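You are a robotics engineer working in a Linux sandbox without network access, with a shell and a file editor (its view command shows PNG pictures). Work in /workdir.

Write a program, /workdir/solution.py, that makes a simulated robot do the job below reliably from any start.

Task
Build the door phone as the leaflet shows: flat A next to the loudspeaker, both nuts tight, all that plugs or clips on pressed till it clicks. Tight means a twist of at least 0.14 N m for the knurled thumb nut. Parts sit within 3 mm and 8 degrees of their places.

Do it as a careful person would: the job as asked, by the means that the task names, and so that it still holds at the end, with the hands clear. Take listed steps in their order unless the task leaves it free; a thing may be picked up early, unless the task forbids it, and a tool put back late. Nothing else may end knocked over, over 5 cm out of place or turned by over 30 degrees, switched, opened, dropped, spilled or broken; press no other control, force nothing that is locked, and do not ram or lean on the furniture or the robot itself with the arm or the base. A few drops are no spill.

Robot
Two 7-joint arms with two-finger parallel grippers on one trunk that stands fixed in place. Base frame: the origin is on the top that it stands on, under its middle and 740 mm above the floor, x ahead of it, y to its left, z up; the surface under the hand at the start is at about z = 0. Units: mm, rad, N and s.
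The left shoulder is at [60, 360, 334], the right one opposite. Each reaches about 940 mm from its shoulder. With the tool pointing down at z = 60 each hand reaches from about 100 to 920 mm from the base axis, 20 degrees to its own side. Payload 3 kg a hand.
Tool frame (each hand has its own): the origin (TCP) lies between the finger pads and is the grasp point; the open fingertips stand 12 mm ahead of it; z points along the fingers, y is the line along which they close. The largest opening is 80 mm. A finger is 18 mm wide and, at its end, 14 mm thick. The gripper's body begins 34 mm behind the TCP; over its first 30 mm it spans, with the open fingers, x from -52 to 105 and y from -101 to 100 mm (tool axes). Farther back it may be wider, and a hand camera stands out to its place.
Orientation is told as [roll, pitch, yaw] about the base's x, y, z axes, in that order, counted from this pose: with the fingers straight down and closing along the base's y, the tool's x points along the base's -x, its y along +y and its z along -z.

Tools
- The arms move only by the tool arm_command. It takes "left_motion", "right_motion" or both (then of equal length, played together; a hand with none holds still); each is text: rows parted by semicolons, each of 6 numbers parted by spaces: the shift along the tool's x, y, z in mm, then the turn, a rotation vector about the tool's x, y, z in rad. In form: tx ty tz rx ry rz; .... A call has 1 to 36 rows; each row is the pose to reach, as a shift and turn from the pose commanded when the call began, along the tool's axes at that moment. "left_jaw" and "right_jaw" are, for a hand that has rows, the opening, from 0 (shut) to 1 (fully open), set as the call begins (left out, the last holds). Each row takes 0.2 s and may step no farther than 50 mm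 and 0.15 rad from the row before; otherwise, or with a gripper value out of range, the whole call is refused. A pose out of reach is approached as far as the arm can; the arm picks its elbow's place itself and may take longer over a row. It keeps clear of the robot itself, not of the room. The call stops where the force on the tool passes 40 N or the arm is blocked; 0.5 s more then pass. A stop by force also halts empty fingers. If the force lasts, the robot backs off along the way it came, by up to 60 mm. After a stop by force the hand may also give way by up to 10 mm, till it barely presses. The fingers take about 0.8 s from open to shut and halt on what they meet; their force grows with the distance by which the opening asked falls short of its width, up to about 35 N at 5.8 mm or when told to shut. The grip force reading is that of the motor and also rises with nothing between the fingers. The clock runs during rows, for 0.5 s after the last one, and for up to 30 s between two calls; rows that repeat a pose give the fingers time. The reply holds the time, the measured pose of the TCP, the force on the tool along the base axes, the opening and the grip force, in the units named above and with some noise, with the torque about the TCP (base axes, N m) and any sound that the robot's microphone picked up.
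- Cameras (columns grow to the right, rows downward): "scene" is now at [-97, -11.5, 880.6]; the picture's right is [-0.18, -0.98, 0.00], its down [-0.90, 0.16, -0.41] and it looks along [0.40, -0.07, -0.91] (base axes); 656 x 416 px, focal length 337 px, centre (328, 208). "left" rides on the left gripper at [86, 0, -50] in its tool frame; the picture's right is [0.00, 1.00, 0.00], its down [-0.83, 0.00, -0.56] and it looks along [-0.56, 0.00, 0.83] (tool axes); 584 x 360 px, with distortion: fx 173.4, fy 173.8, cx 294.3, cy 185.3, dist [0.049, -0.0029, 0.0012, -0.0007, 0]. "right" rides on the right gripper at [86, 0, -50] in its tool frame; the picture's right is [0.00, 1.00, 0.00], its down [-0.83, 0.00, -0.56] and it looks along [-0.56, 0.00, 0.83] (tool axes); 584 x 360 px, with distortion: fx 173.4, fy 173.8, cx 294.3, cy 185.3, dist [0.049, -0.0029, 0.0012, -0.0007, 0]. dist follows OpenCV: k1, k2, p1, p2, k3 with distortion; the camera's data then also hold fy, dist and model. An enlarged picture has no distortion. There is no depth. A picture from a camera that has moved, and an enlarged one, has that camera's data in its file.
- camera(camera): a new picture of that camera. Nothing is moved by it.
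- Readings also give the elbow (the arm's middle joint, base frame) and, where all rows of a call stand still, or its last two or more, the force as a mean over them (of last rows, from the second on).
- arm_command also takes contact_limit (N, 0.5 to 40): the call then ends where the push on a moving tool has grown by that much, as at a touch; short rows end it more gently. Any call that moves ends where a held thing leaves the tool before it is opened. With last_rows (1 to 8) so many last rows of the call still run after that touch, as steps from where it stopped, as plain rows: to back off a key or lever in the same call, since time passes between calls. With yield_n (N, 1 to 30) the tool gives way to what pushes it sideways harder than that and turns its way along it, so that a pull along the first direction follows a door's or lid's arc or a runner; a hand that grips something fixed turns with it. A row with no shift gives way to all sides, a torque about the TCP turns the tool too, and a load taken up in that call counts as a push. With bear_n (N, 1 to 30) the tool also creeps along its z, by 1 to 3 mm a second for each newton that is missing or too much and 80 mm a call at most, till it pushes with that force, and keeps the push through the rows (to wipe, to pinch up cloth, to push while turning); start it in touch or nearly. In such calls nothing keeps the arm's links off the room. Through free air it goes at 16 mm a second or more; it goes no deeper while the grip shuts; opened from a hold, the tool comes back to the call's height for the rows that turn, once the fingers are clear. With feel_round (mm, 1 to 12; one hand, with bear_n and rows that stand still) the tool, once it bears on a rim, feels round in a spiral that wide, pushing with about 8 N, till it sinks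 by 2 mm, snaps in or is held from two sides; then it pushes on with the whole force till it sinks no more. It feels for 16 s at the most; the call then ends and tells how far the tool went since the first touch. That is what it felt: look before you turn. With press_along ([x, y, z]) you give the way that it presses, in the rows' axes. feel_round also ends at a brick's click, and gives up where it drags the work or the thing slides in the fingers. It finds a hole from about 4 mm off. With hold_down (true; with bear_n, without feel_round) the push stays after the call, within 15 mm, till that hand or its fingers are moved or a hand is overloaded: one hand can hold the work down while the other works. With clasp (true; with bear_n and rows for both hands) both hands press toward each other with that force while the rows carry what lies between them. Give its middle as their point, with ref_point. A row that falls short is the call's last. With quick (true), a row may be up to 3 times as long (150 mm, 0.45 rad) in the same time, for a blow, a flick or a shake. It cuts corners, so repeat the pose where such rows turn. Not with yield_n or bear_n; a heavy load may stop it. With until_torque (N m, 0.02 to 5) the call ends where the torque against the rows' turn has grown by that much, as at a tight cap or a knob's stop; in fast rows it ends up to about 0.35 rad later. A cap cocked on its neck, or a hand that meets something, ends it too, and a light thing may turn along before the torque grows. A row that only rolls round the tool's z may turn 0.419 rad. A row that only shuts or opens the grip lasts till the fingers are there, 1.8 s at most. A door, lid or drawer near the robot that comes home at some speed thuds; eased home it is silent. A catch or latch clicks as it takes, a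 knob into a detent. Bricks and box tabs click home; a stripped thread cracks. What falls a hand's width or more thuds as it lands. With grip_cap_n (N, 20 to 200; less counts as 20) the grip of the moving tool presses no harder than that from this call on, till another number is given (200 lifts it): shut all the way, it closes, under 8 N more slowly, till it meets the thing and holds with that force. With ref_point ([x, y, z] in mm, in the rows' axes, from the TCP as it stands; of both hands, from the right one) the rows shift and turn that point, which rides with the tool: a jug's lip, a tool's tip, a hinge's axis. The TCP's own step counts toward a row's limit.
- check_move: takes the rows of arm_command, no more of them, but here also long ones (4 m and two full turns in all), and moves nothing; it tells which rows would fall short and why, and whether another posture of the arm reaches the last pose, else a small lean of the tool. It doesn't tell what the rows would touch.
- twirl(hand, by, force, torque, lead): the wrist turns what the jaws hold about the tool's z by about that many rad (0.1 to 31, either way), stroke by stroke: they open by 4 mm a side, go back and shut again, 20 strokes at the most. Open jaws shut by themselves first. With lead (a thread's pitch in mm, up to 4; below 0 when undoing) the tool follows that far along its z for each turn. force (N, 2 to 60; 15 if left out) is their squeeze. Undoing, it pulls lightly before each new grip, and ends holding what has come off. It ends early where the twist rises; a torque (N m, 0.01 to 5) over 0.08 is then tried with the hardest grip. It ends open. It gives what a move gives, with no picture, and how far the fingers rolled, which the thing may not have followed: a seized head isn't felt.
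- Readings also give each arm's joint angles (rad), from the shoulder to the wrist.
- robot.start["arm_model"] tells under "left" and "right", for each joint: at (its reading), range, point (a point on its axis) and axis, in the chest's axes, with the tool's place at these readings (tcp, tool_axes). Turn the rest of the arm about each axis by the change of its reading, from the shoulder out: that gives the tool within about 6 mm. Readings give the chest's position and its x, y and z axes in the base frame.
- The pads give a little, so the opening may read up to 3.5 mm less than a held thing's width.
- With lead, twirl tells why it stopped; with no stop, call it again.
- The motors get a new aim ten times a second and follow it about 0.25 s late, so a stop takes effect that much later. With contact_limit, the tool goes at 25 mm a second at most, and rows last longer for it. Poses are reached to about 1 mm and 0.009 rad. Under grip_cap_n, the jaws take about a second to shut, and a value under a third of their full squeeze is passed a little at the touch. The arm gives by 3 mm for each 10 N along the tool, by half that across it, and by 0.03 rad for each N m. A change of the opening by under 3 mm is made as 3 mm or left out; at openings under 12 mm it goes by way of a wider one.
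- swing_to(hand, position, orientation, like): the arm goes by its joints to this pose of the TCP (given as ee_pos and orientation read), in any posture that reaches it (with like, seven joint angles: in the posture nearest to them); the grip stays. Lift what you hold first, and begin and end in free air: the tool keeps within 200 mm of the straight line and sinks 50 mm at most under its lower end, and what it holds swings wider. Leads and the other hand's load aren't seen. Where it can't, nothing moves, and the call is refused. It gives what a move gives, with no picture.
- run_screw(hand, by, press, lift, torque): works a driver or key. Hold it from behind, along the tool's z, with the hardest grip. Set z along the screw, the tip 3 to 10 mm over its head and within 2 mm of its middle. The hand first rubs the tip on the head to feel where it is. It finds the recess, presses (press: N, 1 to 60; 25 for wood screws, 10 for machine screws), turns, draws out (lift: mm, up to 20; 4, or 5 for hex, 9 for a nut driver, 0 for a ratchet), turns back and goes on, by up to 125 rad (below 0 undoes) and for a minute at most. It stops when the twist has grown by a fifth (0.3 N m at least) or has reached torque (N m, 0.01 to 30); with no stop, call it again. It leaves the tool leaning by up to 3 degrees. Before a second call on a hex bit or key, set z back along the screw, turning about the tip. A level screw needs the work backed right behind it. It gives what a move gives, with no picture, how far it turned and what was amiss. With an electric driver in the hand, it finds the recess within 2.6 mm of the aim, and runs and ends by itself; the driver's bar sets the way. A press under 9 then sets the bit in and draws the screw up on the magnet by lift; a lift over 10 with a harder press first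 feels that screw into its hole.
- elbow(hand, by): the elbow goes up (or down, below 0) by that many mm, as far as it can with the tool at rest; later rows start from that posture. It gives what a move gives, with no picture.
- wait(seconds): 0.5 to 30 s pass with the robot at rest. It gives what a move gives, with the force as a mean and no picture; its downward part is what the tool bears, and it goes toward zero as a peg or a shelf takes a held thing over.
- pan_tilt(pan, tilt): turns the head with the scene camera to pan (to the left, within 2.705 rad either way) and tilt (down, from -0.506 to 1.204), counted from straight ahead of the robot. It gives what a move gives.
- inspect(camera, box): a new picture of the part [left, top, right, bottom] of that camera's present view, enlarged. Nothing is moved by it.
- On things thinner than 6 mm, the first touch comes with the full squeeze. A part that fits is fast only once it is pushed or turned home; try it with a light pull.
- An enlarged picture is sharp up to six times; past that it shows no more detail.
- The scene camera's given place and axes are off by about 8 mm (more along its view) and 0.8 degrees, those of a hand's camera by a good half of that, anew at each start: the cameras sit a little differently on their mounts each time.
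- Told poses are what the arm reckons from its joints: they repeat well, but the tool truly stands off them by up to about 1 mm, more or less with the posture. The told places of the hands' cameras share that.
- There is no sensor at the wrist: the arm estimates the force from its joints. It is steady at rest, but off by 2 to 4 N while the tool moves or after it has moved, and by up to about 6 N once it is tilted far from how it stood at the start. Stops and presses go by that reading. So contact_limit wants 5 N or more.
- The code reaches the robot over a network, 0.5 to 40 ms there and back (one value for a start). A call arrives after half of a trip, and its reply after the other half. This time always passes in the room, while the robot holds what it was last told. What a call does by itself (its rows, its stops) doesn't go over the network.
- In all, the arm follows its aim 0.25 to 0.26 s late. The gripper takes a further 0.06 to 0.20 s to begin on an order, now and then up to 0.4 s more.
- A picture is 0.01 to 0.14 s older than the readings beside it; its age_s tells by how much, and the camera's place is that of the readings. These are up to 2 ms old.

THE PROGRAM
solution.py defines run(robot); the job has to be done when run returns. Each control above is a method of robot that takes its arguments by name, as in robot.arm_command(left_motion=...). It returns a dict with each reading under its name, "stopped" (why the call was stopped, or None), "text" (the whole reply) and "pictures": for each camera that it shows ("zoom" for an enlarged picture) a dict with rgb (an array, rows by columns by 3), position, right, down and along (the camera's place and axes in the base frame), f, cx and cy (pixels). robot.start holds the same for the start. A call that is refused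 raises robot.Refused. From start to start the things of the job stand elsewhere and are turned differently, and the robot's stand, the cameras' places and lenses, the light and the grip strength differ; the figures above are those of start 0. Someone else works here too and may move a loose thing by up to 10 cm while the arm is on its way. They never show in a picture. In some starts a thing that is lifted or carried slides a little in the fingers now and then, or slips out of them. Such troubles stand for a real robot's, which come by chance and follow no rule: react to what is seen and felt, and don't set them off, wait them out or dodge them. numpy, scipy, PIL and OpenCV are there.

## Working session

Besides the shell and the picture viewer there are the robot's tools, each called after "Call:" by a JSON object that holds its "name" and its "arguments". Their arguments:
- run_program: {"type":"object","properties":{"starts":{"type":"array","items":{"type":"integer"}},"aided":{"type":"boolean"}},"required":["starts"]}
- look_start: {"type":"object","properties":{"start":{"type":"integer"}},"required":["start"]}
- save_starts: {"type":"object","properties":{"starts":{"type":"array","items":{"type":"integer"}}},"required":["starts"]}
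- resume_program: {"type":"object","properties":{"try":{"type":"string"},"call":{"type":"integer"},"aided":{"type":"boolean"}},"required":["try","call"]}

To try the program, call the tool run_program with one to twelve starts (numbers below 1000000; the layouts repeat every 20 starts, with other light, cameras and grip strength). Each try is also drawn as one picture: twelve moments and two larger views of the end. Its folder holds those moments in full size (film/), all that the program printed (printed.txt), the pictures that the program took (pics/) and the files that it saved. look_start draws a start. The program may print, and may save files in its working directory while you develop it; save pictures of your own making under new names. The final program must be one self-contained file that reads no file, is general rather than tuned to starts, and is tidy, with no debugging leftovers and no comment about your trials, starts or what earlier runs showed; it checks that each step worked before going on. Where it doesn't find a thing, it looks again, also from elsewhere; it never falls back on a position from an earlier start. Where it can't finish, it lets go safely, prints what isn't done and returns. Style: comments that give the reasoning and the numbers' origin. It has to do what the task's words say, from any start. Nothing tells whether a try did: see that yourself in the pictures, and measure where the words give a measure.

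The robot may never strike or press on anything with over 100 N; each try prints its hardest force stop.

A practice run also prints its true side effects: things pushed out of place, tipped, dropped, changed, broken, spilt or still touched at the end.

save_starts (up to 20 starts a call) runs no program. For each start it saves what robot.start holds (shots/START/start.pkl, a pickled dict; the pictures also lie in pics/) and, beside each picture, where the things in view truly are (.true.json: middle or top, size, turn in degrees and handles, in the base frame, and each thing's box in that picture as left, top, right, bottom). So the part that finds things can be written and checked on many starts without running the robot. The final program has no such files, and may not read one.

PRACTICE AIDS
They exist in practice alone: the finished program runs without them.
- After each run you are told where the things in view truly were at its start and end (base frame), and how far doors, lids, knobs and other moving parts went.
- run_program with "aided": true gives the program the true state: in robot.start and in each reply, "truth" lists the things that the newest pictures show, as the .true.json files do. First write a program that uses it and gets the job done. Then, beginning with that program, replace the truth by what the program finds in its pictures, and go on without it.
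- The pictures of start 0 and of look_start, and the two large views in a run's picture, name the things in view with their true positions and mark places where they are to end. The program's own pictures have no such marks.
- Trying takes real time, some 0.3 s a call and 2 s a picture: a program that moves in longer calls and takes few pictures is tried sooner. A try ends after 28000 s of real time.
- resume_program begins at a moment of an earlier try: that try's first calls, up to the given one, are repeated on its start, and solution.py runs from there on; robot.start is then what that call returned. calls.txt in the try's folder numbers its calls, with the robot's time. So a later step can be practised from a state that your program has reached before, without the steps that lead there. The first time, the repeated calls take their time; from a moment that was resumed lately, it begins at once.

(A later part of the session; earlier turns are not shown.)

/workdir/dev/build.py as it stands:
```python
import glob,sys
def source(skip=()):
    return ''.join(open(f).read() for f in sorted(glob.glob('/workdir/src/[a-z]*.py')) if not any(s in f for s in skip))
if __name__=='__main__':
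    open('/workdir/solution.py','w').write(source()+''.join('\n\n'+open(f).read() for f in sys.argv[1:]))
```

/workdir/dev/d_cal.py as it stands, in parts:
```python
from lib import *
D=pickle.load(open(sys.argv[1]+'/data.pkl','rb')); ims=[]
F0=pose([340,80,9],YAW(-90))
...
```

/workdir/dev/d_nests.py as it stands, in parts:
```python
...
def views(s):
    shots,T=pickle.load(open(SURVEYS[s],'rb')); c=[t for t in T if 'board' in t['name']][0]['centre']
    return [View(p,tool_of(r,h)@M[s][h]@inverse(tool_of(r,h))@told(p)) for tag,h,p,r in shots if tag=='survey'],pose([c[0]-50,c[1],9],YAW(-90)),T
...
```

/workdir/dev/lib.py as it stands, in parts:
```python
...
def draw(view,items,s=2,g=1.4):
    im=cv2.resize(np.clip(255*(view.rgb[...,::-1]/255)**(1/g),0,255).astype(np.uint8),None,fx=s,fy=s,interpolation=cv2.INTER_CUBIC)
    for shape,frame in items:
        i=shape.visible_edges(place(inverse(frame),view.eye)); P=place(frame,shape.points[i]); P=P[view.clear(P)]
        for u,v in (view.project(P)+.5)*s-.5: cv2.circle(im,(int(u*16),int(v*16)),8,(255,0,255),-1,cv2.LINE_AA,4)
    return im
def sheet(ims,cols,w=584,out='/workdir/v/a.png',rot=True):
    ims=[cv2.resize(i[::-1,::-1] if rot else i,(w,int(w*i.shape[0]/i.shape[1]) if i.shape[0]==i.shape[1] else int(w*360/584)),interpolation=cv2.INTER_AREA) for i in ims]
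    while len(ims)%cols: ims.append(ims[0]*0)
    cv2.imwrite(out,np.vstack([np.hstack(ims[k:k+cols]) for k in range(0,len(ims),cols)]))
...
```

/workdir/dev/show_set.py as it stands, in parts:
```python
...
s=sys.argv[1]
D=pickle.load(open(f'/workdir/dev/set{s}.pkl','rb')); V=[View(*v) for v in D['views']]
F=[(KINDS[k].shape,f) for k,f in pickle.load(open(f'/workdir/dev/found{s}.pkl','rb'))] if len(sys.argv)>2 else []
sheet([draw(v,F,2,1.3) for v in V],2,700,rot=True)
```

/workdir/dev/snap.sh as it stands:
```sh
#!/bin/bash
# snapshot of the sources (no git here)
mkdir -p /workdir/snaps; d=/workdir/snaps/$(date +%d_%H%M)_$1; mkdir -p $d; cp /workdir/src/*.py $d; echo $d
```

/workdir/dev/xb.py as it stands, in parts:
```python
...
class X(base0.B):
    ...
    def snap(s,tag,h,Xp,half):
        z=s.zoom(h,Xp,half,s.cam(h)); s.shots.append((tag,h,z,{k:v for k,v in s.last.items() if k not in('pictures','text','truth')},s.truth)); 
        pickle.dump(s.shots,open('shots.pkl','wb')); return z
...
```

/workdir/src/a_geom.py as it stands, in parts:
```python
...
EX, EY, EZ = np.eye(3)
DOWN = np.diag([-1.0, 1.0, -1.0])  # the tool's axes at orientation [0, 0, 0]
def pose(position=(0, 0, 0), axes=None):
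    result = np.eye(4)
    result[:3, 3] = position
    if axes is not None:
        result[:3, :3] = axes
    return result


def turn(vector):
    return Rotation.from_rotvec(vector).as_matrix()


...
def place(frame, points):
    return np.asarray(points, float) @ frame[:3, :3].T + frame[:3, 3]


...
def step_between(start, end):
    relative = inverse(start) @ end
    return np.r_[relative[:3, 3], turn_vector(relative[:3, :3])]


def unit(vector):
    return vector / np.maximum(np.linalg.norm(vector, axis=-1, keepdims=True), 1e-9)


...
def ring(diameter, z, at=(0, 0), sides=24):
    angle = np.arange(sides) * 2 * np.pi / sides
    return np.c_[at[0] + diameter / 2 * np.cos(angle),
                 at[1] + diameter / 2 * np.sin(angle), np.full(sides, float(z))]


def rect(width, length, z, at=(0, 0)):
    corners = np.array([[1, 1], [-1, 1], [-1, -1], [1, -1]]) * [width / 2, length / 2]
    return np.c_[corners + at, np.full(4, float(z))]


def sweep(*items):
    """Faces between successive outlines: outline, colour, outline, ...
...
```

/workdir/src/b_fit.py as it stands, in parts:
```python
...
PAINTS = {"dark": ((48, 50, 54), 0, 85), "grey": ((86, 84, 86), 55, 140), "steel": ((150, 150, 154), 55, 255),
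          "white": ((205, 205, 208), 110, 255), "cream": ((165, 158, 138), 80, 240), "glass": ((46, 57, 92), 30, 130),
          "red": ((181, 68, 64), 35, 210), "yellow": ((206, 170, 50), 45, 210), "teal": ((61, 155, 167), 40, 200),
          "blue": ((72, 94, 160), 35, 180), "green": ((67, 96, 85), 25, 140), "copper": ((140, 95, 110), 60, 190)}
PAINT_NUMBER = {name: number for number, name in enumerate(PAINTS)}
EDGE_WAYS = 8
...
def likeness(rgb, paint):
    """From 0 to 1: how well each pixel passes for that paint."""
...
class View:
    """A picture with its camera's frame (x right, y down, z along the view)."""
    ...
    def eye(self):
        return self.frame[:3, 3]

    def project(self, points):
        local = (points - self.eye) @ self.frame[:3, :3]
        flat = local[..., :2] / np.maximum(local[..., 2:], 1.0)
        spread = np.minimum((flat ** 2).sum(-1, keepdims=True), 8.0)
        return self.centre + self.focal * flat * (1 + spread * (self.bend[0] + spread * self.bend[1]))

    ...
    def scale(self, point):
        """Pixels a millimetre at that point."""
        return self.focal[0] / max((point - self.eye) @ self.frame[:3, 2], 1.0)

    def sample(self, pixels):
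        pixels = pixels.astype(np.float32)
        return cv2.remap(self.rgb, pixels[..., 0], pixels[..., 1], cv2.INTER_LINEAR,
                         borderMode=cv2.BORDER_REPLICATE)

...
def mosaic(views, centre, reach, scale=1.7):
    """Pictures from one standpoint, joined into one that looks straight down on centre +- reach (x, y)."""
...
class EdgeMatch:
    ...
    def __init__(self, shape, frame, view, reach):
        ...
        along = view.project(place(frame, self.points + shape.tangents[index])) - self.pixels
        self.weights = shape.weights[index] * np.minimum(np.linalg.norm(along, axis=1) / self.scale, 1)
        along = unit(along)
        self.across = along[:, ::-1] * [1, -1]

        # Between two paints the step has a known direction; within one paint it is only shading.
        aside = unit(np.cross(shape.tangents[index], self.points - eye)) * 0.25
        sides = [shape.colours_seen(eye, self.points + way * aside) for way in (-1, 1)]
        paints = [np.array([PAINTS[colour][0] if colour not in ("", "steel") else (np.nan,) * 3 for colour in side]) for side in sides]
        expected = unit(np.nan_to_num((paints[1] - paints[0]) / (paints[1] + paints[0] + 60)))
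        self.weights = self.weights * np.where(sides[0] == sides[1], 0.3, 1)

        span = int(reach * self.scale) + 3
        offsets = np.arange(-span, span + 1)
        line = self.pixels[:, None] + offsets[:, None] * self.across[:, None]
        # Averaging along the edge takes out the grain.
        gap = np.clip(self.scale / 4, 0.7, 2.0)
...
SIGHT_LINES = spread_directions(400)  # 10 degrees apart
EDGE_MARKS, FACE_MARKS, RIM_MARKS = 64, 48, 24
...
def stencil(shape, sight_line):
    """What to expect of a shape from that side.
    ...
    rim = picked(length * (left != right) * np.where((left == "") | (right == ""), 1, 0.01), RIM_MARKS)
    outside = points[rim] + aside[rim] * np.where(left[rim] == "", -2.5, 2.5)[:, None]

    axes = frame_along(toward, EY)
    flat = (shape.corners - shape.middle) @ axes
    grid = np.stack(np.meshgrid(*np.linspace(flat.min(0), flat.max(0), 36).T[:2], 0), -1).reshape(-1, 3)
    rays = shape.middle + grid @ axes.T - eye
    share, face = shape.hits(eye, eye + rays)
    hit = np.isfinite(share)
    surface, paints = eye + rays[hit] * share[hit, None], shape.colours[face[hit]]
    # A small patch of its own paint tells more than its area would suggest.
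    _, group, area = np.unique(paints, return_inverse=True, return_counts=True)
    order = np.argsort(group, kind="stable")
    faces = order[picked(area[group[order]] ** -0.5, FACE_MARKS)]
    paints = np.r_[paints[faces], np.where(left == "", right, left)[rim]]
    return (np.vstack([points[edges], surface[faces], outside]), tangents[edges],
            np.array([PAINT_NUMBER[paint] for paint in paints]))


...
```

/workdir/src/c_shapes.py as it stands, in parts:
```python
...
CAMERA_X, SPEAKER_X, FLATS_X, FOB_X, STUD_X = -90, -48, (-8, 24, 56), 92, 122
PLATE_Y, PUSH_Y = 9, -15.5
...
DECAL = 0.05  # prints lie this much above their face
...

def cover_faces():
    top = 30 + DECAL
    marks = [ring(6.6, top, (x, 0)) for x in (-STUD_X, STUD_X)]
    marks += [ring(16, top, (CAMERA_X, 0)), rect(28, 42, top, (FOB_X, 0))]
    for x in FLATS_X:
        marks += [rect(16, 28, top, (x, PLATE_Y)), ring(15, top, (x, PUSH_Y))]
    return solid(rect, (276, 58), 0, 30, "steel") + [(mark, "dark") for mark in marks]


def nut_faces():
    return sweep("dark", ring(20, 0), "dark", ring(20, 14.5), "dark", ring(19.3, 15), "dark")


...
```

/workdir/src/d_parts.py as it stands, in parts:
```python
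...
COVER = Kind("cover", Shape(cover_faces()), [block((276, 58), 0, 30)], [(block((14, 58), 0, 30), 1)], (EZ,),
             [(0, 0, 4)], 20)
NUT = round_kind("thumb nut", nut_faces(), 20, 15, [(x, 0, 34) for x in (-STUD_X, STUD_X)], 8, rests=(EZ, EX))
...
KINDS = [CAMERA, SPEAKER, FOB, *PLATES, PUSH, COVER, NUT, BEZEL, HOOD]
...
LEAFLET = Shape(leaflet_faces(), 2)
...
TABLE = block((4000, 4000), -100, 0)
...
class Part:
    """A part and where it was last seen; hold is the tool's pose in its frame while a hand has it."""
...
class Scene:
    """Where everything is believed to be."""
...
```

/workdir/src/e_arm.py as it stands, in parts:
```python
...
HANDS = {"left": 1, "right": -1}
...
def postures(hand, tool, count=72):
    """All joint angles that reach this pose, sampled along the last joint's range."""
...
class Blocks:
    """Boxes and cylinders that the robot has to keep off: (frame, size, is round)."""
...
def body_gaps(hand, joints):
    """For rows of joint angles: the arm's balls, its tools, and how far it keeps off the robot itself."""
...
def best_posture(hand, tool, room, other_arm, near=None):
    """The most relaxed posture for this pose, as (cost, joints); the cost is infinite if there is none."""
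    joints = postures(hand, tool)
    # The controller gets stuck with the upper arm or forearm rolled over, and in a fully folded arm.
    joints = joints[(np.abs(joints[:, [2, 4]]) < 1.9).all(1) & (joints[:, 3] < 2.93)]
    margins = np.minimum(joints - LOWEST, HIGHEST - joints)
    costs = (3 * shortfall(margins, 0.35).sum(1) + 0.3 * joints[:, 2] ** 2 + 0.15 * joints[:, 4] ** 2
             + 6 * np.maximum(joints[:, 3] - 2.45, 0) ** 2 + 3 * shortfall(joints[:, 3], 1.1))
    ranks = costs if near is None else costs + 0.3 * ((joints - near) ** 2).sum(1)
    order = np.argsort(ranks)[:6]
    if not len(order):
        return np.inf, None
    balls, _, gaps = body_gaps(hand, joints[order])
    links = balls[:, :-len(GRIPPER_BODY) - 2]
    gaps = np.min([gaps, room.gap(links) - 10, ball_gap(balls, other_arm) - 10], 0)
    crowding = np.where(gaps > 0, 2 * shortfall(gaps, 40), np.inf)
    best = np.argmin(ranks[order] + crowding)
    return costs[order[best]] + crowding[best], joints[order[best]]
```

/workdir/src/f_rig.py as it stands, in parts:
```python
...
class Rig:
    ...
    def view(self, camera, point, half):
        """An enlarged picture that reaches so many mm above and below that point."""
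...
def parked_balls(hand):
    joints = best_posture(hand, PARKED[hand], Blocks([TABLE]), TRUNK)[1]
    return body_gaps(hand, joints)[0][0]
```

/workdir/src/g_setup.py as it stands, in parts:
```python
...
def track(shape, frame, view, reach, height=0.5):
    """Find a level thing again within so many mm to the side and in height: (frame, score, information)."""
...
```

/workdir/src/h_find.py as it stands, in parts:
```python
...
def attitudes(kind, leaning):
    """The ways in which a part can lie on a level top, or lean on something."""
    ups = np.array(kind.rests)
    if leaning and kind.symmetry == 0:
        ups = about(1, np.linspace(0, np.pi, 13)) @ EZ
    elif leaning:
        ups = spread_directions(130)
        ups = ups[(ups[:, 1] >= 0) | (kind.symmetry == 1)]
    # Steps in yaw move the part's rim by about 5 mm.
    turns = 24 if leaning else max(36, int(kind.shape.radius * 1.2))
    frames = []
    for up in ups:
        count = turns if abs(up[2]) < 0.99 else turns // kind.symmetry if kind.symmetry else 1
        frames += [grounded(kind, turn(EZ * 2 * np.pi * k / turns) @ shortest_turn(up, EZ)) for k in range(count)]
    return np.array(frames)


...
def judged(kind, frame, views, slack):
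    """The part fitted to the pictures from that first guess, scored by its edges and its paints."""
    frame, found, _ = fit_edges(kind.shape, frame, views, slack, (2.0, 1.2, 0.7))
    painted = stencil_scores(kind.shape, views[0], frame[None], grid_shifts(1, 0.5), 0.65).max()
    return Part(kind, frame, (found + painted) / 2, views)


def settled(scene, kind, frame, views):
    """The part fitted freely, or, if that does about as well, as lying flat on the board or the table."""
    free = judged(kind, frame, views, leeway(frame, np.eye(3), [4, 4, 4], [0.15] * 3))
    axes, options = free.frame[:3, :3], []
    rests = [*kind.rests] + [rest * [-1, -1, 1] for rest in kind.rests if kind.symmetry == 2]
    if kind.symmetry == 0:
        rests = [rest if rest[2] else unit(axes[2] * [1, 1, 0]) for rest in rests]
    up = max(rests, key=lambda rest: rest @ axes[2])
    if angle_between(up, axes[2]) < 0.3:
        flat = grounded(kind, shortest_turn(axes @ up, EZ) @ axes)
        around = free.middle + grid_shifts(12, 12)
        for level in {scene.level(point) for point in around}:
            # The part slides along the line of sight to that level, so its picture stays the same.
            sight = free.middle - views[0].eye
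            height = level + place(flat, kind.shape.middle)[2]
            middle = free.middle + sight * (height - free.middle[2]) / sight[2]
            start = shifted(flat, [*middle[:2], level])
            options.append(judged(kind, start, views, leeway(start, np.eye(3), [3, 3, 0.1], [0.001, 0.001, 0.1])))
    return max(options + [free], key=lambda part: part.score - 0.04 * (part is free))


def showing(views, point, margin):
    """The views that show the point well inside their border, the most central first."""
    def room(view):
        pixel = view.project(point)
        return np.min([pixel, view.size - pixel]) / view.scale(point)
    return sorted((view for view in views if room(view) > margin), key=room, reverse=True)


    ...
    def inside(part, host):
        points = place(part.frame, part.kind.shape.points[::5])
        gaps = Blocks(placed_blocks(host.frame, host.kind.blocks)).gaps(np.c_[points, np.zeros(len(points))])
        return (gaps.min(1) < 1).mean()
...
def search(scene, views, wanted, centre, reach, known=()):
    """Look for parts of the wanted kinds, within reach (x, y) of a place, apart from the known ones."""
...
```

Call:
{"name": "run_program", "arguments": {"starts": [30,37], "aided": true}}

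```text
start 30: the program crashed; ended at 23 s after 27 calls; force stops 0; side effects: none; picture: runs/024_start30/film.png
truly, at the start (base frame, mm): round loudspeaker middle [383.0, 211.0, 17.0], turned -48.0 degrees; red name plate middle [355.0, -286.0, 22.0], turned 78.0 degrees; yellow name plate middle [278.0, -318.0, 22.0], turned -123.0 degrees; teal name plate middle [311.0, -136.0, 22.0], turned -175.0 degrees; door phone cover middle [475.0, 30.0, 24.0], turned -90.0 degrees; camera module middle [241.0, 101.0, 17.0], turned 10.0 degrees; fob reader middle [212.0, 203.0, 10.0], turned 0.0 degrees; steel bell push middle [396.0, 14.0, 15.0], turned -117.0 degrees; steel bell push middle [257.0, -368.0, 7.0], turned 31.0 degrees; steel bell push middle [405.0, -380.0, 7.0], turned -72.0 degrees; knurled thumb nut middle [457.0, -147.0, 17.0], turned -10.0 degrees; knurled thumb nut middle [435.0, -230.0, 17.0], turned -90.0 degrees; lens bezel middle [422.0, -293.0, 15.0], turned 11.0 degrees; rain hood middle [487.0, 348.0, 35.0], turned 42.0 degrees; door phone leaflet middle [633.0, 30.0, 133.0], turned -90.0 degrees; green job board middle [390.0, 30.0, 9.0], turned -90.0 degrees
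truly, at the end (base frame, mm): round loudspeaker middle [383.0, 211.0, 17.0], turned -48.0 degrees; red name plate middle [355.0, -286.0, 22.0], turned 78.0 degrees; yellow name plate middle [278.0, -318.0, 22.0], turned -123.0 degrees; teal name plate middle [311.0, -136.0, 22.0], turned -175.0 degrees; door phone cover middle [475.0, 30.0, 24.0], turned -90.0 degrees; camera module middle [241.0, 101.0, 17.0], turned 10.0 degrees; fob reader middle [212.0, 203.0, 10.0], turned 0.0 degrees; steel bell push middle [396.0, 14.0, 15.0], turned -117.0 degrees; steel bell push middle [257.0, -368.0, 7.0], turned 31.0 degrees; steel bell push middle [405.0, -380.0, 7.0], turned -72.0 degrees; knurled thumb nut middle [457.0, -147.0, 17.0], turned -10.0 degrees; knurled thumb nut middle [435.0, -230.0, 17.0], turned -90.0 degrees; lens bezel middle [422.0, -293.0, 15.0], turned 11.0 degrees; rain hood middle [487.0, 348.0, 35.0], turned 42.0 degrees; door phone leaflet middle [633.0, 30.0, 133.0], turned -90.0 degrees; door phone chassis middle [340.0, 30.0, 30.0], turned -90.0 degrees
 way there; nothing moved {'hand': 'left', 'position': array([341.74, -61.36, 340.  ]), 'orientation': array([0.  , 0.  , 1.57]), 'like': array([-0.78, -1.3 ,  1.2 ,  2.09,  1.15,  1.75,  1.75])} from [ 0.728 -0.464  0.195  2.513  0.096  1.086  0.857]
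REFUSED swing_to was refused: it found no way there; nothing moved {'hand': 'left', 'position': array([341.74, -61.36, 340.  ]), 'orientation': array([0.  , 0.  , 1.57]), 'like': array([-0.78, -1.3 ,  1.2 ,  2.09,  1.15,  1.75,  1.75])} from [ 0.728 -0.463  0.195  2.513  0.096  1.086  0.857]
REFUSED swing_to was refused: it found no way there; nothing moved {'hand': 'left', 'position': array([341.74, -61.36, 150.  ]), 'orientation': array([0.  , 0.  , 1.57]), 'like': array([-0.76, -1.15,  1.65,  2.27,  1.29,  1.25,  1.75])} from [ 0.347 -0.293  0.051  2.62   0.023  0.815  0.379]
REFUSED swing_to was refused: it found no way there; nothing moved {'hand': 'left', 'position': array([341.74, -61.36, 250.  ]), 'orientation': array([0.  , 0.  , 1.57]), 'like': array([-0.73, -1.28,  1.38,  2.21,  1.23,  1.54,  1.75])} from [ 0.34  -0.29   0.058  2.618  0.024  0.813  0.375]
REFUSED swing_to was refused: it found no way there; nothing moved {'hand': 'left', 'position': array([341.74, -61.36, 150.  ]), 'orientation': array([0.  , 0.  , 1.57]), 'like': array([-0.76, -1.15,  1.65,  2.27,  1.29,  1.25,  1.75])} from [ 0.332 -0.463  0.058  2.363  0.024  1.236  0.374]
REFUSED swing_to was refused: it found no way there; nothing moved {'hand': 'left', 'position': array([341.74, -61.36, 400.  ]), 'orientation': array([0.  , 0.  , 1.57]), 'like': array([-0.84, -1.29,  1.09,  1.98,  1.11,  1.87,  1.75])} from [ 0.351 -0.459  0.044  2.36   0.023  1.239  0.386]
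Traceback (most recent call last):
  File "solution.py", line 1457, in run
    rig.tag='cal'; calibrate(rig,h,S)
                   ~~~~~~~~~^^^^^^^^^
  File "solution.py", line 1277, in calibrate
    rig.travel(hand, tool)
    ~~~~~~~~~~^^^^^^^^^^^^
  File "solution.py", line 1112, in travel
    self.swing_over(hand, target, other)
    ~~~~~~~~~~~~~~~^^^^^^^^^^^^^^^^^^^^^
  File "solution.py", line 1137, in swing_over
    raise Trouble(f"the {hand} arm finds no way to {target[:3, 3].round()}")
<run_path>.Trouble: the left arm finds no way to [342. -61. 136.]

start 37: the program ran to its end; ended at 79 s after 75 calls; force stops 0; side effects: none; picture: runs/024_start37/film.png
truly, at the start (base frame, mm): round loudspeaker middle [329.0, 285.0, 17.0], turned 100.0 degrees; red name plate middle [302.0, -255.0, 22.0], turned 58.0 degrees; yellow name plate middle [289.0, -189.0, 22.0], turned -40.0 degrees; teal name plate middle [372.0, -133.0, 22.0], turned 174.0 degrees; door phone cover middle [450.0, 80.0, 24.0], turned -91.0 degrees; camera module middle [221.0, 177.0, 15.0], turned -125.0 degrees; fob reader middle [238.0, 278.0, 13.0], turned -148.0 degrees; steel bell push middle [502.0, 4.0, 15.0], turned -122.0 degrees; steel bell push middle [366.0, -291.0, 6.0], turned -89.0 degrees; steel bell push middle [400.0, -193.0, 15.0], turned 141.0 degrees; knurled thumb nut middle [446.0, -109.0, 17.0], turned -56.0 degrees; knurled thumb nut middle [435.0, -180.0, 17.0], turned -90.0 degrees; lens bezel middle [250.0, -342.0, 6.0], turned -11.0 degrees; rain hood middle [505.0, 353.0, 35.0], turned -78.0 degrees; door phone leaflet middle [633.0, 80.0, 133.0], turned -90.0 degrees; green job board middle [390.0, 80.0, 9.0], turned -90.0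 degrees
truly, at the end (base frame, mm): round loudspeaker middle [329.0, 285.0, 17.0], turned 100.0 degrees; red name plate middle [302.0, -255.0, 22.0], turned 58.0 degrees; yellow name plate middle [289.0, -189.0, 22.0], turned -40.0 degrees; teal name plate middle [372.0, -133.0, 22.0], turned 174.0 degrees; door phone cover middle [450.0, 80.0, 24.0], turned -91.0 degrees; camera module middle [221.0, 177.0, 15.0], turned -125.0 degrees; fob reader middle [238.0, 278.0, 13.0], turned -148.0 degrees; steel bell push middle [502.0, 4.0, 15.0], turned -122.0 degrees; steel bell push middle [366.0, -291.0, 6.0], turned -89.0 degrees; steel bell push middle [400.0, -193.0, 15.0], turned 141.0 degrees; knurled thumb nut middle [446.0, -109.0, 17.0], turned -56.0 degrees; knurled thumb nut middle [435.0, -180.0, 17.0], turned -90.0 degrees; lens bezel middle [250.0, -342.0, 6.0], turned -11.0 degrees; rain hood middle [505.0, 353.0, 35.0], turned -78.0 degrees; door phone leaflet middle [633.0, 80.0, 133.0], turned -90.0 degrees; green job board middle [390.0, 80.0, 9.0], turned -90.0 degrees
1]
REFUSED swing_to was refused: it found no way there; nothing moved {'hand': 'right', 'position': array([346.75,  28.99, 150.  ]), 'orientation': array([ 0.  ,  0.  , -1.92]), 'like': array([-0.73, -1.46,  1.55,  2.33,  1.47,  1.51,  2.  ])} from [-0.01  -0.059  1.091  2.346  0.068  0.829  1.03 ]
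REFUSED swing_to was refused: it found no way there; nothing moved {'hand': 'right', 'position': array([346.75,  28.99, 150.  ]), 'orientation': array([ 0.  ,  0.  , -1.92]), 'like': array([-0.73, -1.46,  1.55,  2.33,  1.47,  1.51,  2.  ])} from [-0.01  -0.061  1.089  2.346  0.072  0.827  1.026]
REFUSED swing_to was refused: it found no way there; nothing moved {'hand': 'right', 'position': array([346.75,  28.99, 230.  ]), 'orientation': array([ 0.  ,  0.  , -1.92]), 'like': array([-0.75, -1.49,  1.35,  2.29,  1.36,  1.68,  2.  ])} from [-0.01  -0.061  1.089  2.346  0.072  0.827  1.026]
REFUSED swing_to was refused: it found no way there; nothing moved {'hand': 'right', 'position': array([346.75,  28.99, 230.  ]), 'orientation': array([ 0.  ,  0.  , -1.92]), 'like': array([-0.75, -1.49,  1.35,  2.29,  1.36,  1.68,  2.  ])} from [-0.01  -0.061  1.089  2.346  0.072  0.827  1.026]
REFUSED swing_to was refused: it found no way there; nothing moved {'hand': 'right', 'position': array([346.75,  28.99, 150.  ]), 'orientation': array([ 0.  ,  0.  , -1.92]), 'like': array([-0.73, -1.46,  1.55,  2.33,  1.47,  1.51,  2.  ])} from [ 0.248 -0.216  0.796  2.218  0.169  1.08   0.949]
REFUSED swing_to was refused: it found no way there; nothing moved {'hand': 'right', 'position': array([346.75,  28.99, 340.  ]), 'orientation': array([ 0.  ,  0.  , -1.92]), 'like': array([-0.83, -1.44,  1.13,  2.15,  1.21,  1.86,  2.  ])} from [ 0.248 -0.216  0.796  2.218  0.169  1.08   0.949]
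REFUSED swing_to was refused: it found no way there; nothing moved {'hand': 'right', 'position': array([346.75,  28.99, 340.  ]), 'orientation': array([ 0.  ,  0.  , -1.92]), 'like': array([-0.83, -1.44,  1.13,  2.15,  1.21,  1.86,  2.  ])} from [ 0.675 -0.161  0.393  2.22   0.072  1.073  1.025]
cal right 0.89 [ 0.482  1.386  0.219 -0.001  0.001 -0.001]
cal right 0.91 [ 0.519  0.109  0.132 -0.003  0.    -0.   ]
cal right 0.88 [ 1.055  0.066  0.187  0.001 -0.002 -0.   ]
cal right 0.9 [ 0.516  0.188  0.092  0.    -0.001 -0.   ]
mount 9.038871179958845 [ 3.28  -7.084 -7.979 -0.001 -0.005  0.006 -1.158 -1.621  0.098 -0.006  0.003  0.     0.071  0.059 -0.004 -0.     0.    -0.001] [339.78   79.882   8.996]
78.6
```

```bash
cd /workdir && cat > dev/d_sw.py <<'E'
from lib import *
import re
seen=set()
for f in glob.glob('/workdir/runs/024_*/printed.txt'):
    for l in open(f):
        if 'REFUSED' in l:
            h=re.search(r"'hand': '(\w+)'",l)[1]; like=np.array(eval(re.search(r"'like': array\((.*?)\)",l)[1])); fr=np.array(l.split('from [')[1].split(']')[0].split(),float)
            key=tuple(np.r_[like,fr].round(1))
            if key in seen: continue
            seen.add(key)
            b,T,g=body_gaps(h,np.linspace(fr,like,30)); P=T[:,:3,3]; d=unit(P[-1]-P[0]); t=np.clip((P-P[0])@d,0,np.linalg.norm(P[-1]-P[0]))
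            print(h,'off %.0f sink %.0f gap %.0f'%(np.linalg.norm(P-P[0]-t[:,None]*d,axis=1).max(),min(P[0,2],P[-1,2])-P[:,2].min(),g.min()),fr,like)
room=Blocks([TABLE])
for yaw in (1.2,1.4,1.57,1.75,1.92):
    J=postures('left',pose([342,-61,150],turn(EZ*yaw)@DOWN)); J=J[(np.abs(J[:,[2,4]])<1.9).all(1)]
    print(yaw,best_posture('left',pose([342,-61,150],turn(EZ*yaw)@DOWN),room,parked_balls('right')))
    if yaw==1.57: print(J[np.argsort(J[:,6])][[0,1,2,3,-4,-3,-2,-1]])
E
python3 dev/d_sw.py
```

```text
left off 126 sink 0 gap 121 [ 0.51 -0.3   0.2   2.58  0.25  1.05  0.55] [-0.75 -1.12  1.62  2.38  1.28  1.22  2.  ]
left off 139 sink 0 gap 119 [ 0.51 -0.29  0.2   2.58  0.25  1.05  0.55] [-0.72 -1.26  1.4   2.34  1.23  1.48  2.  ]
left off 117 sink 0 gap 118 [ 0.43 -0.36  0.21  2.39  0.22  1.31  0.55] [-0.75 -1.12  1.62  2.38  1.28  1.22  2.  ]
left off 128 sink 0 gap 123 [ 0.43 -0.36  0.21  2.39  0.22  1.31  0.55] [-0.78 -1.3   1.16  2.2   1.11  1.73  2.  ]
right off 51 sink 0 gap 76 [-0.01 -0.06  1.09  2.35  0.07  0.83  1.03] [-0.73 -1.46  1.55  2.33  1.47  1.51  2.  ]
right off 79 sink 0 gap 83 [-0.01 -0.06  1.09  2.35  0.07  0.83  1.03] [-0.75 -1.49  1.35  2.29  1.36  1.68  2.  ]
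right off 51 sink 0 gap 42 [ 0.25 -0.22  0.8   2.22  0.17  1.08  0.95] [-0.73 -1.46  1.55  2.33  1.47  1.51  2.  ]
right off 97 sink 0 gap 80 [ 0.25 -0.22  0.8   2.22  0.17  1.08  0.95] [-0.83 -1.44  1.13  2.15  1.21  1.86  2.  ]
right off 157 sink 0 gap 44 [ 0.68 -0.16  0.39  2.22  0.07  1.07  1.02] [-0.83 -1.44  1.13  2.15  1.21  1.86  2.  ]
left off 104 sink 0 gap 90 [ 0.49 -0.35  0.46  2.65  0.21  0.81  0.78] [-0.76 -1.15  1.65  2.27  1.29  1.25  1.75]
left off 124 sink 0 gap 83 [ 0.69 -0.33  0.26  2.65  0.11  0.81  0.85] [-0.76 -1.15  1.65  2.27  1.29  1.25  1.75]
left off 147 sink 0 gap 83 [ 0.69 -0.33  0.26  2.65  0.11  0.81  0.85] [-0.72 -1.26  1.43  2.23  1.24  1.49  1.75]
left off 96 sink 0 gap 62 [ 0.73 -0.46  0.2   2.51  0.1   1.09  0.86] [-0.76 -1.15  1.65  2.27  1.29  1.25  1.75]
left off 137 sink 0 gap 72 [ 0.73 -0.46  0.2   2.51  0.1   1.09  0.86] [-0.78 -1.3   1.2   2.09  1.15  1.75  1.75]
left off 181 sink 0 gap 130 [ 0.35 -0.29  0.05  2.62  0.02  0.81  0.38] [-0.76 -1.15  1.65  2.27  1.29  1.25  1.75]
left off 176 sink 0 gap 123 [ 0.34 -0.29  0.06  2.62  0.02  0.81  0.38] [-0.73 -1.28  1.38  2.21  1.23  1.54  1.75]
left off 163 sink 0 gap 114 [ 0.33 -0.46  0.06  2.36  0.02  1.24  0.37] [-0.76 -1.15  1.65  2.27  1.29  1.25  1.75]
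left off 156 sink 0 gap 105 [ 0.35 -0.46  0.04  2.36  0.02  1.24  0.39] [-0.84 -1.29  1.09  1.98  1.11  1.87  1.75]
1.2 (np.float64(0.4472095871033595), array([ 2.12,  0.42, -1.12,  2.34,  0.61,  0.7 ,  1.75]))
1.4 (np.float64(0.6052831031973264), array([-0.3 ,  0.61,  1.27,  2.32, -0.84,  0.82, -3.33]))
1.57 (np.float64(0.4273605772730886), array([-0.14,  0.4 ,  1.09,  2.35, -0.58,  0.69, -3.33]))
[[ 0.61  0.19  0.36  2.37 -0.12  0.59 -3.65]
 [ 0.33  0.22  0.63  2.37 -0.23  0.6  -3.57]
 [ 0.12  0.27  0.84  2.36 -0.35  0.62 -3.49]
 [-0.03  0.33  0.98  2.36 -0.46  0.65 -3.41]
 [-0.84 -0.7   1.82  2.3   0.94  0.89  1.92]
 [-0.9  -0.57  1.9   2.32  0.81  0.8   2.  ]
 [ 2.24  0.57 -1.24  2.32  0.81  0.8   2.  ]
 [ 2.17  0.47 -1.17  2.34  0.68  0.73  2.08]]
1.75 (np.float64(0.22376040919421403), array([ 0.16,  0.26,  0.8 ,  2.37, -0.32,  0.62, -3.33]))
1.92 (np.float64(0.03786013887435867), array([ 0.73,  0.18,  0.25,  2.38, -0.08,  0.59, -3.33]))
```

```bash
cd /workdir && python3 - <<'E'
p='/workdir/src/e_arm.py'; s=open(p).read()
s=s.replace("ranks = costs if near is None else costs + 0.3 * ((joints - near) ** 2).sum(1)","ranks = costs if near is None else costs + (joints - near) ** 2 @ ([0.1] * 6 + [0.02])")
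open(p,'w').write(s)
p='/workdir/src/h_find.py'; s=open(p).read()
s=s.replace('''    """The views that show the point well inside their border, the most central first."""
    def room(view):
        pixel = view.project(point)
        return np.min([pixel, view.size - pixel]) / view.scale(point)
    return sorted((view for view in views if room(view) > margin), key=room, reverse=True)''','''    """The views that show the point with so many mm to spare, the nearest first."""
    return sorted((view for view in views if view.inside(view.project(point), margin * view.scale(point))),
                  key=lambda view: np.linalg.norm(view.eye - point))''')
open(p,'w').write(s)
E
cat > dev/prep.py <<'E'
# survey sets (mosaics) from data.pkl files
from lib import *
for d in sys.argv[1:]:
    D=pickle.load(open(d+'/data.pkl','rb')); s=int(d.split('start')[1]); V=[]; T=[]
    for h in HANDS:
        tiles=[v for v in D['views'] if v['tag']=='survey' and v['camera']==h][:6]
        m=mosaic([View(v['picture'],v['frame']) for v in tiles],np.mean([v['point'] for v in tiles],0),(215,390))
        V.append((dict(rgb=m.rgb.round().astype(np.uint8),f=m.focal[0],cx=m.centre[0]+.5,cy=m.centre[1]+.5),m.frame))
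        for v in tiles:
            for t in v['truth']:
                if not any(u['name']==t['name'] and np.linalg.norm(np.subtract(u['centre'],t['centre']))<3 for u in T): T.append(t)
    L,sc,_=track(LEAFLET,D['leaflet'],View(*V[0]),30); print(s,sc,step_between(D['chassis'],L))
    pickle.dump(dict(views=V,chassis=D['chassis'],leaflet=L,truth=T),open(f'/workdir/dev/set{s}.pkl','wb'))
E
cat > dev/prep_old.py <<'E'
from lib import *
for s in (0,1,2,3,5,8,10,12,13,16,17):
    D=pickle.load(open(f'/workdir/dev/set{s}.pkl','rb')); V=[]
    if len(D['views'])==2: continue
    for tiles in (D['views'][:4],D['views'][4:]):
        W=[View(*v) for v in tiles]; side=np.sign(W[0].eye[1]-D['chassis'][1,3])
        m=mosaic(W,place(D['chassis'],[-190*side,23,-9]),(215,390))
        V.append((dict(rgb=m.rgb.round().astype(np.uint8),f=m.focal[0],cx=m.centre[0]+.5,cy=m.centre[1]+.5),m.frame))
    D['views']=V; D['leaflet'][0,3]+=50; pickle.dump(D,open(f'/workdir/dev/set{s}.pkl','wb'))
E
cd dev; export OPENBLAS_NUM_THREADS=1; python3 prep.py ../runs/023_start{21,23,28,32} ../runs/024_start37; python3 prep_old.py; python3 -c "
from lib import *
for s in (0,16):
    D=pickle.load(open(f'/workdir/dev/set{s}.pkl','rb')); print(step_between(D['chassis'],D['leaflet']))
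"
```

```text
21 0.5323960719934315 [ -1.2  179.47  -9.08   0.     0.    -0.  ]
23 0.7831342984926067 [  0.23 195.09  -8.8    0.    -0.    -0.  ]
28 0.8302231249763927 [-112.15  199.18   -8.76    0.     -0.     -0.01]
32 0.10221179070306798 [ 18.2  187.18  -9.02  -0.     0.    -0.01]
37 0.3229367288842662 [ -4.04 179.13  -8.97   0.    -0.    -0.  ]
[  0.53 242.8   -8.96  -0.     0.    -0.  ]
[ -0.03 242.71  -8.98   0.     0.    -0.  ]
```

```bash
cd /workdir/dev; export OPENBLAS_NUM_THREADS=1; python3 -c "
from lib import *
for s in (0,1,2,3,5,8,10,12,13,16,17):
    D=pickle.load(open(f'/workdir/dev/set{s}.pkl','rb')); D['leaflet'][0,3]-=50; pickle.dump(D,open(f'/workdir/dev/set{s}.pkl','wb'))
ims=[]
for s in (32,):
    D=pickle.load(open(f'/workdir/dev/set{s}.pkl','rb'))
    for v in D['views']: ims.append(np.rot90(draw(View(*v),[(LEAFLET,D['leaflet'])],1,1.2)))
cv2.imwrite('/workdir/v/a.png',cv2.resize(np.vstack(ims),None,fx=.75,fy=.75,interpolation=cv2.INTER_AREA))
"
```

```text
(no output)
```

View /workdir/v/a.png

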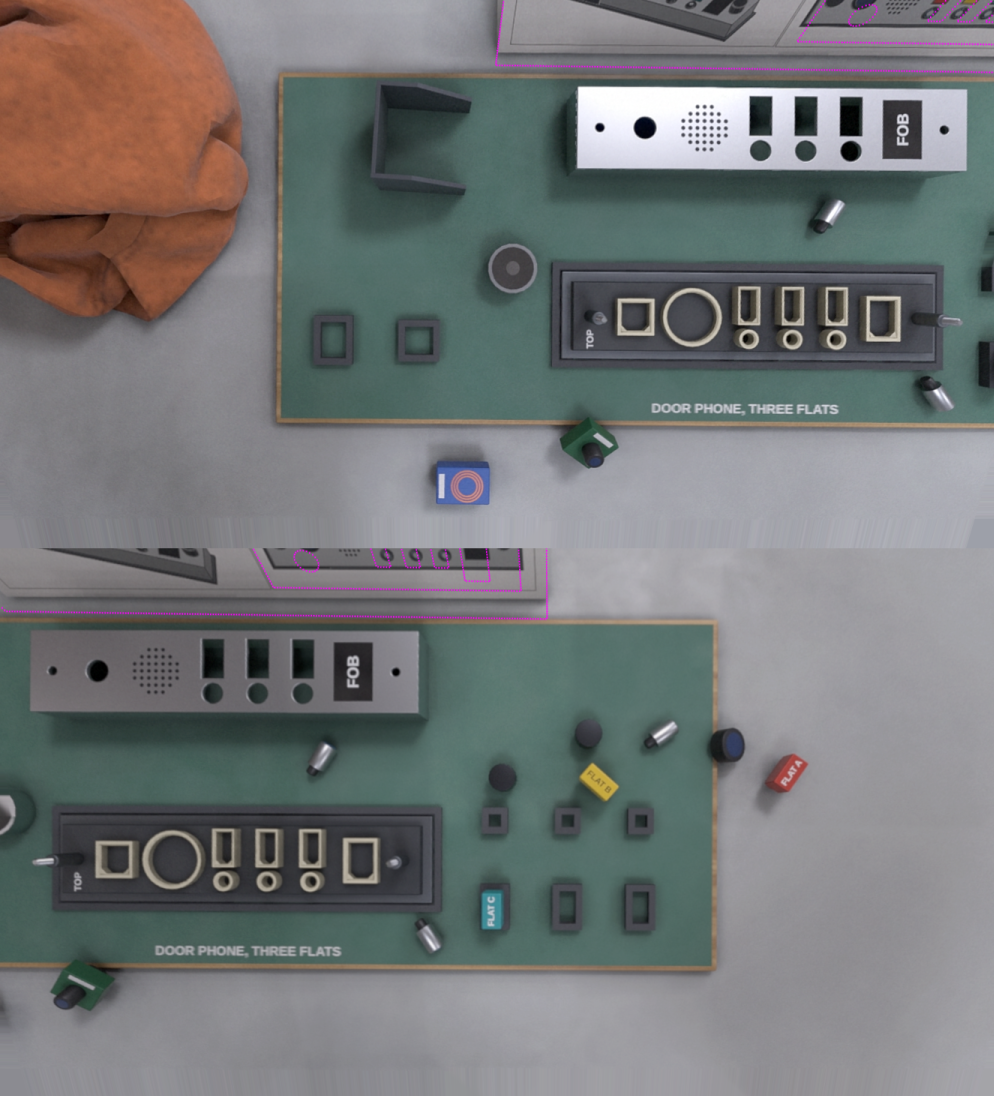

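```bash
cd /workdir && python3 - <<'E'
p='/workdir/src/b_fit.py'; s=open(p).read()
s=s.replace('''if colour not in ("", "steel") else (np.nan,) * 3 for colour in side]) for side in sides]''','''if colour not in ("", "steel", UNKNOWN) else (np.nan,) * 3
                            for colour in side]) for side in sides]''')
s=s.replace('''PAINT_NUMBER = {name''','''UNKNOWN = "unknown"  # the paint of holes and mirroring faces, which show whatever is there
PAINT_NUMBER = {name''')
s=s.replace("    hit = np.isfinite(share)\n","    hit = np.isfinite(share) & (shape.colours[face] != UNKNOWN)\n")
s=s.replace("np.array([PAINT_NUMBER[paint] for paint in paints]))","np.array([PAINT_NUMBER.get(paint, PAINT_NUMBER[\"steel\"]) for paint in paints]))")
open(p,'w').write(s)
p='/workdir/src/c_shapes.py'; s=open(p).read()
a=s.index('def cover_faces'); b=s.index('def nut_faces')
s=s[:a]+'''def cover_faces():
    top = 30 + DECAL
    holes = [ring(6.6, top, (x, 0)) for x in (-STUD_X, STUD_X)] + [ring(16, top, (CAMERA_X, 0))]
    for x in FLATS_X:
        holes += [rect(16, 28, top, (x, PLATE_Y)), ring(15, top, (x, PUSH_Y))]
    return (sweep("steel", rect(276, 58, 0), UNKNOWN, rect(276, 58, 30), "steel")
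            + [(rect(28, 42, top, (FOB_X, 0)), "grey")] + [(hole, UNKNOWN) for hole in holes])


'''+s[b:]
open(p,'w').write(s)
p='/workdir/src/d_parts.py'; s=open(p).read()
s=s.replace("[(0, 0, 4)], 20)","[(0, 0, 4)], 20, paint=\"steel\")")
open(p,'w').write(s)
p='/workdir/src/h_find.py'; s=open(p).read()
s=s.replace('''        ups = ups[(ups[:, 1] >= 0) | (kind.symmetry == 1)]
''','''        ups = ups[(ups[:, 1] >= 0) | (kind.symmetry == 1)]
        # The cover is too broad to end up on edge.
        ups = ups[(ups[:, 2] > 0.93) | (kind is not COVER)]
''').replace("turns = 24 if leaning else","turns = 24 if leaning and kind is not COVER else")
s=s.replace("return Part(kind, frame, (found + painted) / 2, views)","part = Part(kind, frame, (found + painted) / 2, views); part.found, part.painted = found, painted\n    return part")
s=s.replace("[3, 3, 0.1]","[3, 3, 0.4]")
open(p,'w').write(s)
E
cat > dev/t_find.py <<'E'
from lib import *
def truth_name(k): return {'name plate A':'red','name plate B':'yellow','name plate C':'teal'}.get(k.name,k.name)
def parts_of(shape,view,frame):
    line=((view.eye-place(frame,shape.middle))@frame[:3,:3]@SIGHT_LINES.T).argmax(); marks,_,paints=stencil(shape,line)
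    px=view.project(place(frame,marks[EDGE_MARKS:])); rgb=view.sample(px[None])[0]
    L=np.array([likeness(rgb[i],list(PAINTS)[p]) for i,p in enumerate(paints)]); return L[:FACE_MARKS].mean(),L[FACE_MARKS:].mean()
rows=[]
for s in sys.argv[1:]:
    D=pickle.load(open(f'/workdir/dev/set{s}.pkl','rb')); sc=Scene(); sc.chassis,sc.leaflet=D['chassis'],D['leaflet']; T=D['truth']; t0=time.time()
    V=[View(*v) for v in D['views']]; wanted=[k for k in KINDS for _ in k.seats]
    F=search(sc,V,wanted,place(sc.chassis,[0,23,0]),(200,540)); o=[]
    def err(p):
        c=[t for t in T if truth_name(p.kind) in t['name']]
        t=min(c,key=lambda t:np.linalg.norm(p.middle-t['centre'])); return np.linalg.norm(p.middle-t['centre']),t
    for k in KINDS:
        for p in F:
            if p.kind is k:
                d,t=err(p); tilt=np.degrees(np.arccos(np.clip(p.frame[2,2],-1,1)))
                if d>2.5 or abs(tilt-t['tilt'])>5 or p.score<.6: o.append('%s %.2f'%(k.name.split()[-1][:4],p.score)+('(d%.0f)'%d if d>2.5 else '')+('(t%d/%d)'%(tilt,t['tilt']) if abs(tilt-t['tilt'])>5 else ''))
        if sum(p.kind is k for p in F)<len(k.seats): o.append('MISSING-'+k.name.split()[-1]+str([round(float(p.score),2) for p in search.doubtful if p.kind is k and err(p)[0]<12][-3:]))
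    false=sorted([(round(float(p.score),2),p.kind.name.split()[-1]) for p in search.doubtful if err(p)[0]>15],reverse=True)[:3]
    print(s,'%.0fs'%(time.time()-t0),' '.join(o),'| false',false,flush=True)
    for p in search.doubtful:
        d,t=err(p); tilt=np.degrees(np.arccos(np.clip(p.frame[2,2],-1,1)))
        rows.append((int(s),p.kind.name,d,tilt-t['tilt'],p.found,p.painted,*parts_of(p.kind.shape,p.views[0],p.frame),p.frame))
    pickle.dump([(KINDS.index(p.kind),p.frame) for p in F],open(f'/workdir/dev/found{s}.pkl','wb'))
pickle.dump(rows,open(f'/workdir/dev/rows{sys.argv[1]}.pkl','wb'))
E
cd dev; export OPENBLAS_NUM_THREADS=1; (python3 t_find.py 21 23 28 32 37 > /tmp/a.txt 2>&1 &  python3 t_find.py 0 2 5 10 13 16 > /tmp/b.txt 2>&1; wait); cat /tmp/a.txt /tmp/b.txt
```

```text
21 22s loud 0.92(d3)(t7/0) read 0.78(d5) C 0.58(d4)(t28/0) push 0.59 push 0.58 hood 0.66(d3) | false [(0.6, 'nut'), (0.54, 'nut'), (0.49, 'nut')]
23 21s modu 0.72(d4) read 0.45(d18)(t102/35) B 0.85(d3) push 0.45 | false [(0.51, 'nut'), (0.45, 'reader'), (0.45, 'push')]
28 24s modu 0.68(d5) loud 0.93(t172/0) read 0.58(d10) C 0.56(d3)(t33/0) push 0.47 MISSING-push[0.41, 0.43, 0.39] hood 0.55(d4) | false [(0.5, 'reader'), (0.47, 'cover'), (0.47, 'cover')]
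32 69s modu 0.49 loud 0.77(t5/0) read 0.73(d7) MISSING-C[] push 0.51 push 0.50 push 0.45 cove 0.54 beze 0.75(d6) hood 0.58 | false [(0.55, 'bezel'), (0.54, 'bezel'), (0.48, 'nut')]
37 21s loud 0.94(t174/0) read 0.43(d13)(t107/41) push 0.59 push 0.54(d11) | false [(0.49, 'cover'), (0.49, 'cover'), (0.48, 'nut')]
0 63s modu 0.48 loud 0.90(t178/0) read 0.67(d3) B 0.82(d10) C 0.53 push 0.58 push 0.53 cove 0.51 nut 0.56(d4)(t33/0) beze 0.80(t179/0) hood 0.59 | false [(0.58, 'reader'), (0.55, 'reader'), (0.46, 'nut')]
2 38s loud 0.92(t179/0) read 0.56(d11) B 0.86(d3) MISSING-C[] push 0.68(d10) push 0.56 cove 0.45 nut 0.58(d6)(t145/0) | false [(0.54, 'nut'), (0.53, 'reader'), (0.51, 'reader')]
5 79s modu 0.50 loud 0.93(t5/0) MISSING-reader[0.2, 0.22, 0.25] push 0.53 push 0.50 cove 0.49 nut 0.59 hood 0.59 | false [(0.51, 'hood'), (0.48, 'nut'), (0.46, 'nut')]
10 45s MISSING-module[0.38, 0.42, 0.38] loud 0.79(t5/0) read 0.50 C 0.50(d3)(t179/2) push 0.48(d7)(t124/90) push 0.45(d4) MISSING-push[0.45, 0.48, 0.43] cove 0.47 | false [(0.53, 'B'), (0.42, 'reader'), (0.39, 'A')]
13 45s modu 0.61(d5) loud 0.91(t176/0) read 0.50(d30)(t98/0) A 0.71(d3) C 0.71(d3) push 0.60 push 0.43 cove 0.49 hood 0.58 | false [(0.59, 'nut'), (0.53, 'nut'), (0.52, 'nut')]
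16 55s modu 0.52(d12) loud 0.78(d3)(t5/0) read 0.59(d6)(t90/0) B 0.70(d4) push 0.57(d10)(t18/90) push 0.56 push 0.56 cove 0.52 hood 0.56 | false [(0.58, 'B'), (0.56, 'reader'), (0.55, 'reader')]
```

```bash
cd /workdir/dev; cat > st_rows.py <<'E'
from lib import *
R=[r for f in sys.argv[1:] for r in pickle.load(open(f'rows{f}.pkl','rb'))]
for k in KINDS:
    best={}
    for r in R:
        if r[1]==k.name and r[2]<6 and abs(r[3])<12:
            key=(r[0],tuple((r[8][:2,3]/25).round()))
            if key not in best or r[4]+r[5]>best[key][4]+best[key][5]: best[key]=r
    T=np.array([r[4:8] for r in best.values()]); F=np.array([r[4:8] for r in R if r[1]==k.name and r[2]>15])
    print(k.name,len(T),'true min/med found,painted,face,rim',T.min(0),np.median(T,0))
    if len(F): print('    false',F[np.argsort(-F[:,0]-F[:,1])[:4]].round(2).tolist())
E
python3 st_rows.py 21 0; python3 - <<'E'
import sys; sys.path.insert(0,'/workdir/dev')
from lib import *
ims=[]
for s,names in ((32,['teal','camera','fob','push','bezel']),(10,['camera','fob','push','teal']),(5,['fob','camera']),(23,['fob']),(37,['fob']),(13,['fob']),(2,['teal'])):
    D=pickle.load(open(f'/workdir/dev/set{s}.pkl','rb')); V=[View(*v) for v in D['views']]; F=[(KINDS[k].shape,f) for k,f in pickle.load(open(f'/workdir/dev/found{s}.pkl','rb'))]
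    big={id(v):draw(v,F,3,1.2) for v in V}
    for t in D['truth']:
        if any(n in t['name'] for n in names):
            c=np.array(t['centre']); v=showing(V,c,0)[0]; u=((v.project(c)+.5)*3).astype(int)+200
            ims.append(np.pad(big[id(v)],((200,200),(200,200),(0,0)))[u[1]-150:u[1]+150,u[0]-150:u[0]+150])
sheet(ims,7,200,rot=False)
E
```

```text
camera module 9 true min/med found,painted,face,rim [0.3  0.56 0.57 0.2 ] [0.63 0.62 0.82 0.31]
    false [[0.26, 0.46, 0.74, 0.4], [0.21, 0.48, 0.64, 0.27], [0.32, 0.36, 0.7, 0.54], [0.22, 0.45, 0.58, 0.26]]
loudspeaker 11 true min/med found,painted,face,rim [0.53 0.79 0.79 0.02] [0.88 0.88 0.92 0.03]
    false [[0.23, 0.44, 0.88, 0.45], [0.19, 0.46, 0.9, 0.47], [0.19, 0.43, 0.96, 0.68], [0.19, 0.43, 0.98, 0.71]]
fob reader 5 true min/med found,painted,face,rim [0.19 0.49 0.65 0.07] [0.56 0.58 0.7  0.19]
    false [[0.69, 0.48, 0.5, 0.26], [0.64, 0.48, 0.27, 0.0], [0.75, 0.35, 0.37, 0.08], [0.66, 0.44, 0.51, 0.33]]
name plate A 15 true min/med found,painted,face,rim [0.38 0.66 0.73 0.  ] [0.81 0.76 0.9  0.02]
    false [[0.47, 0.3, 0.53, 0.37], [0.47, 0.29, 0.25, 0.25], [0.44, 0.31, 0.58, 0.43], [0.41, 0.33, 0.66, 0.51]]
name plate B 10 true min/med found,painted,face,rim [0.65 0.72 0.9  0.  ] [0.86 0.85 0.98 0.01]
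    false [[0.55, 0.61, 0.86, 0.23], [0.48, 0.58, 0.74, 0.03], [0.37, 0.41, 0.63, 0.23], [0.3, 0.31, 0.35, 0.17]]
name plate C 9 true min/med found,painted,face,rim [0.38 0.58 0.78 0.24] [0.66 0.65 0.85 0.38]
    false [[0.35, 0.38, 0.57, 0.31], [0.3, 0.38, 0.45, 0.21], [0.31, 0.37, 0.59, 0.3], [0.32, 0.36, 0.55, 0.26]]
bell push 33 true min/med found,painted,face,rim [0.2  0.46 0.63 0.01] [0.5  0.58 0.83 0.07]
    false [[0.35, 0.54, 0.94, 0.33], [0.35, 0.53, 0.94, 0.33], [0.34, 0.51, 0.76, 0.24], [0.24, 0.6, 0.91, 0.31]]
cover 11 true min/med found,painted,face,rim [0.33 0.55 0.63 0.03] [0.38 0.67 0.77 0.07]
    false [[0.43, 0.55, 0.7, 0.12], [0.43, 0.55, 0.7, 0.12], [0.41, 0.56, 0.69, 0.11], [0.41, 0.56, 0.69, 0.11]]
thumb nut 22 true min/med found,painted,face,rim [0.36 0.63 0.68 0.02] [0.74 0.7  0.79 0.05]
    false [[0.61, 0.59, 0.97, 0.58], [0.63, 0.55, 0.9, 0.75], [0.48, 0.61, 0.98, 0.58], [0.51, 0.57, 0.43, 0.02]]
lens bezel 11 true min/med found,painted,face,rim [0.68 0.67 0.83 0.  ] [0.79 0.77 0.94 0.08]
    false [[0.45, 0.64, 0.72, 0.39], [0.45, 0.64, 0.73, 0.38], [0.28, 0.62, 0.8, 0.4], [0.29, 0.59, 0.77, 0.29]]
rain hood 12 true min/med found,painted,face,rim [0.26 0.44 0.55 0.08] [0.67 0.54 0.71 0.14]
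    false [[0.44, 0.58, 0.61, 0.18], [0.37, 0.55, 0.7, 0.31], [0.31, 0.56, 0.72, 0.3], [0.36, 0.51, 0.61, 0.18]]
```

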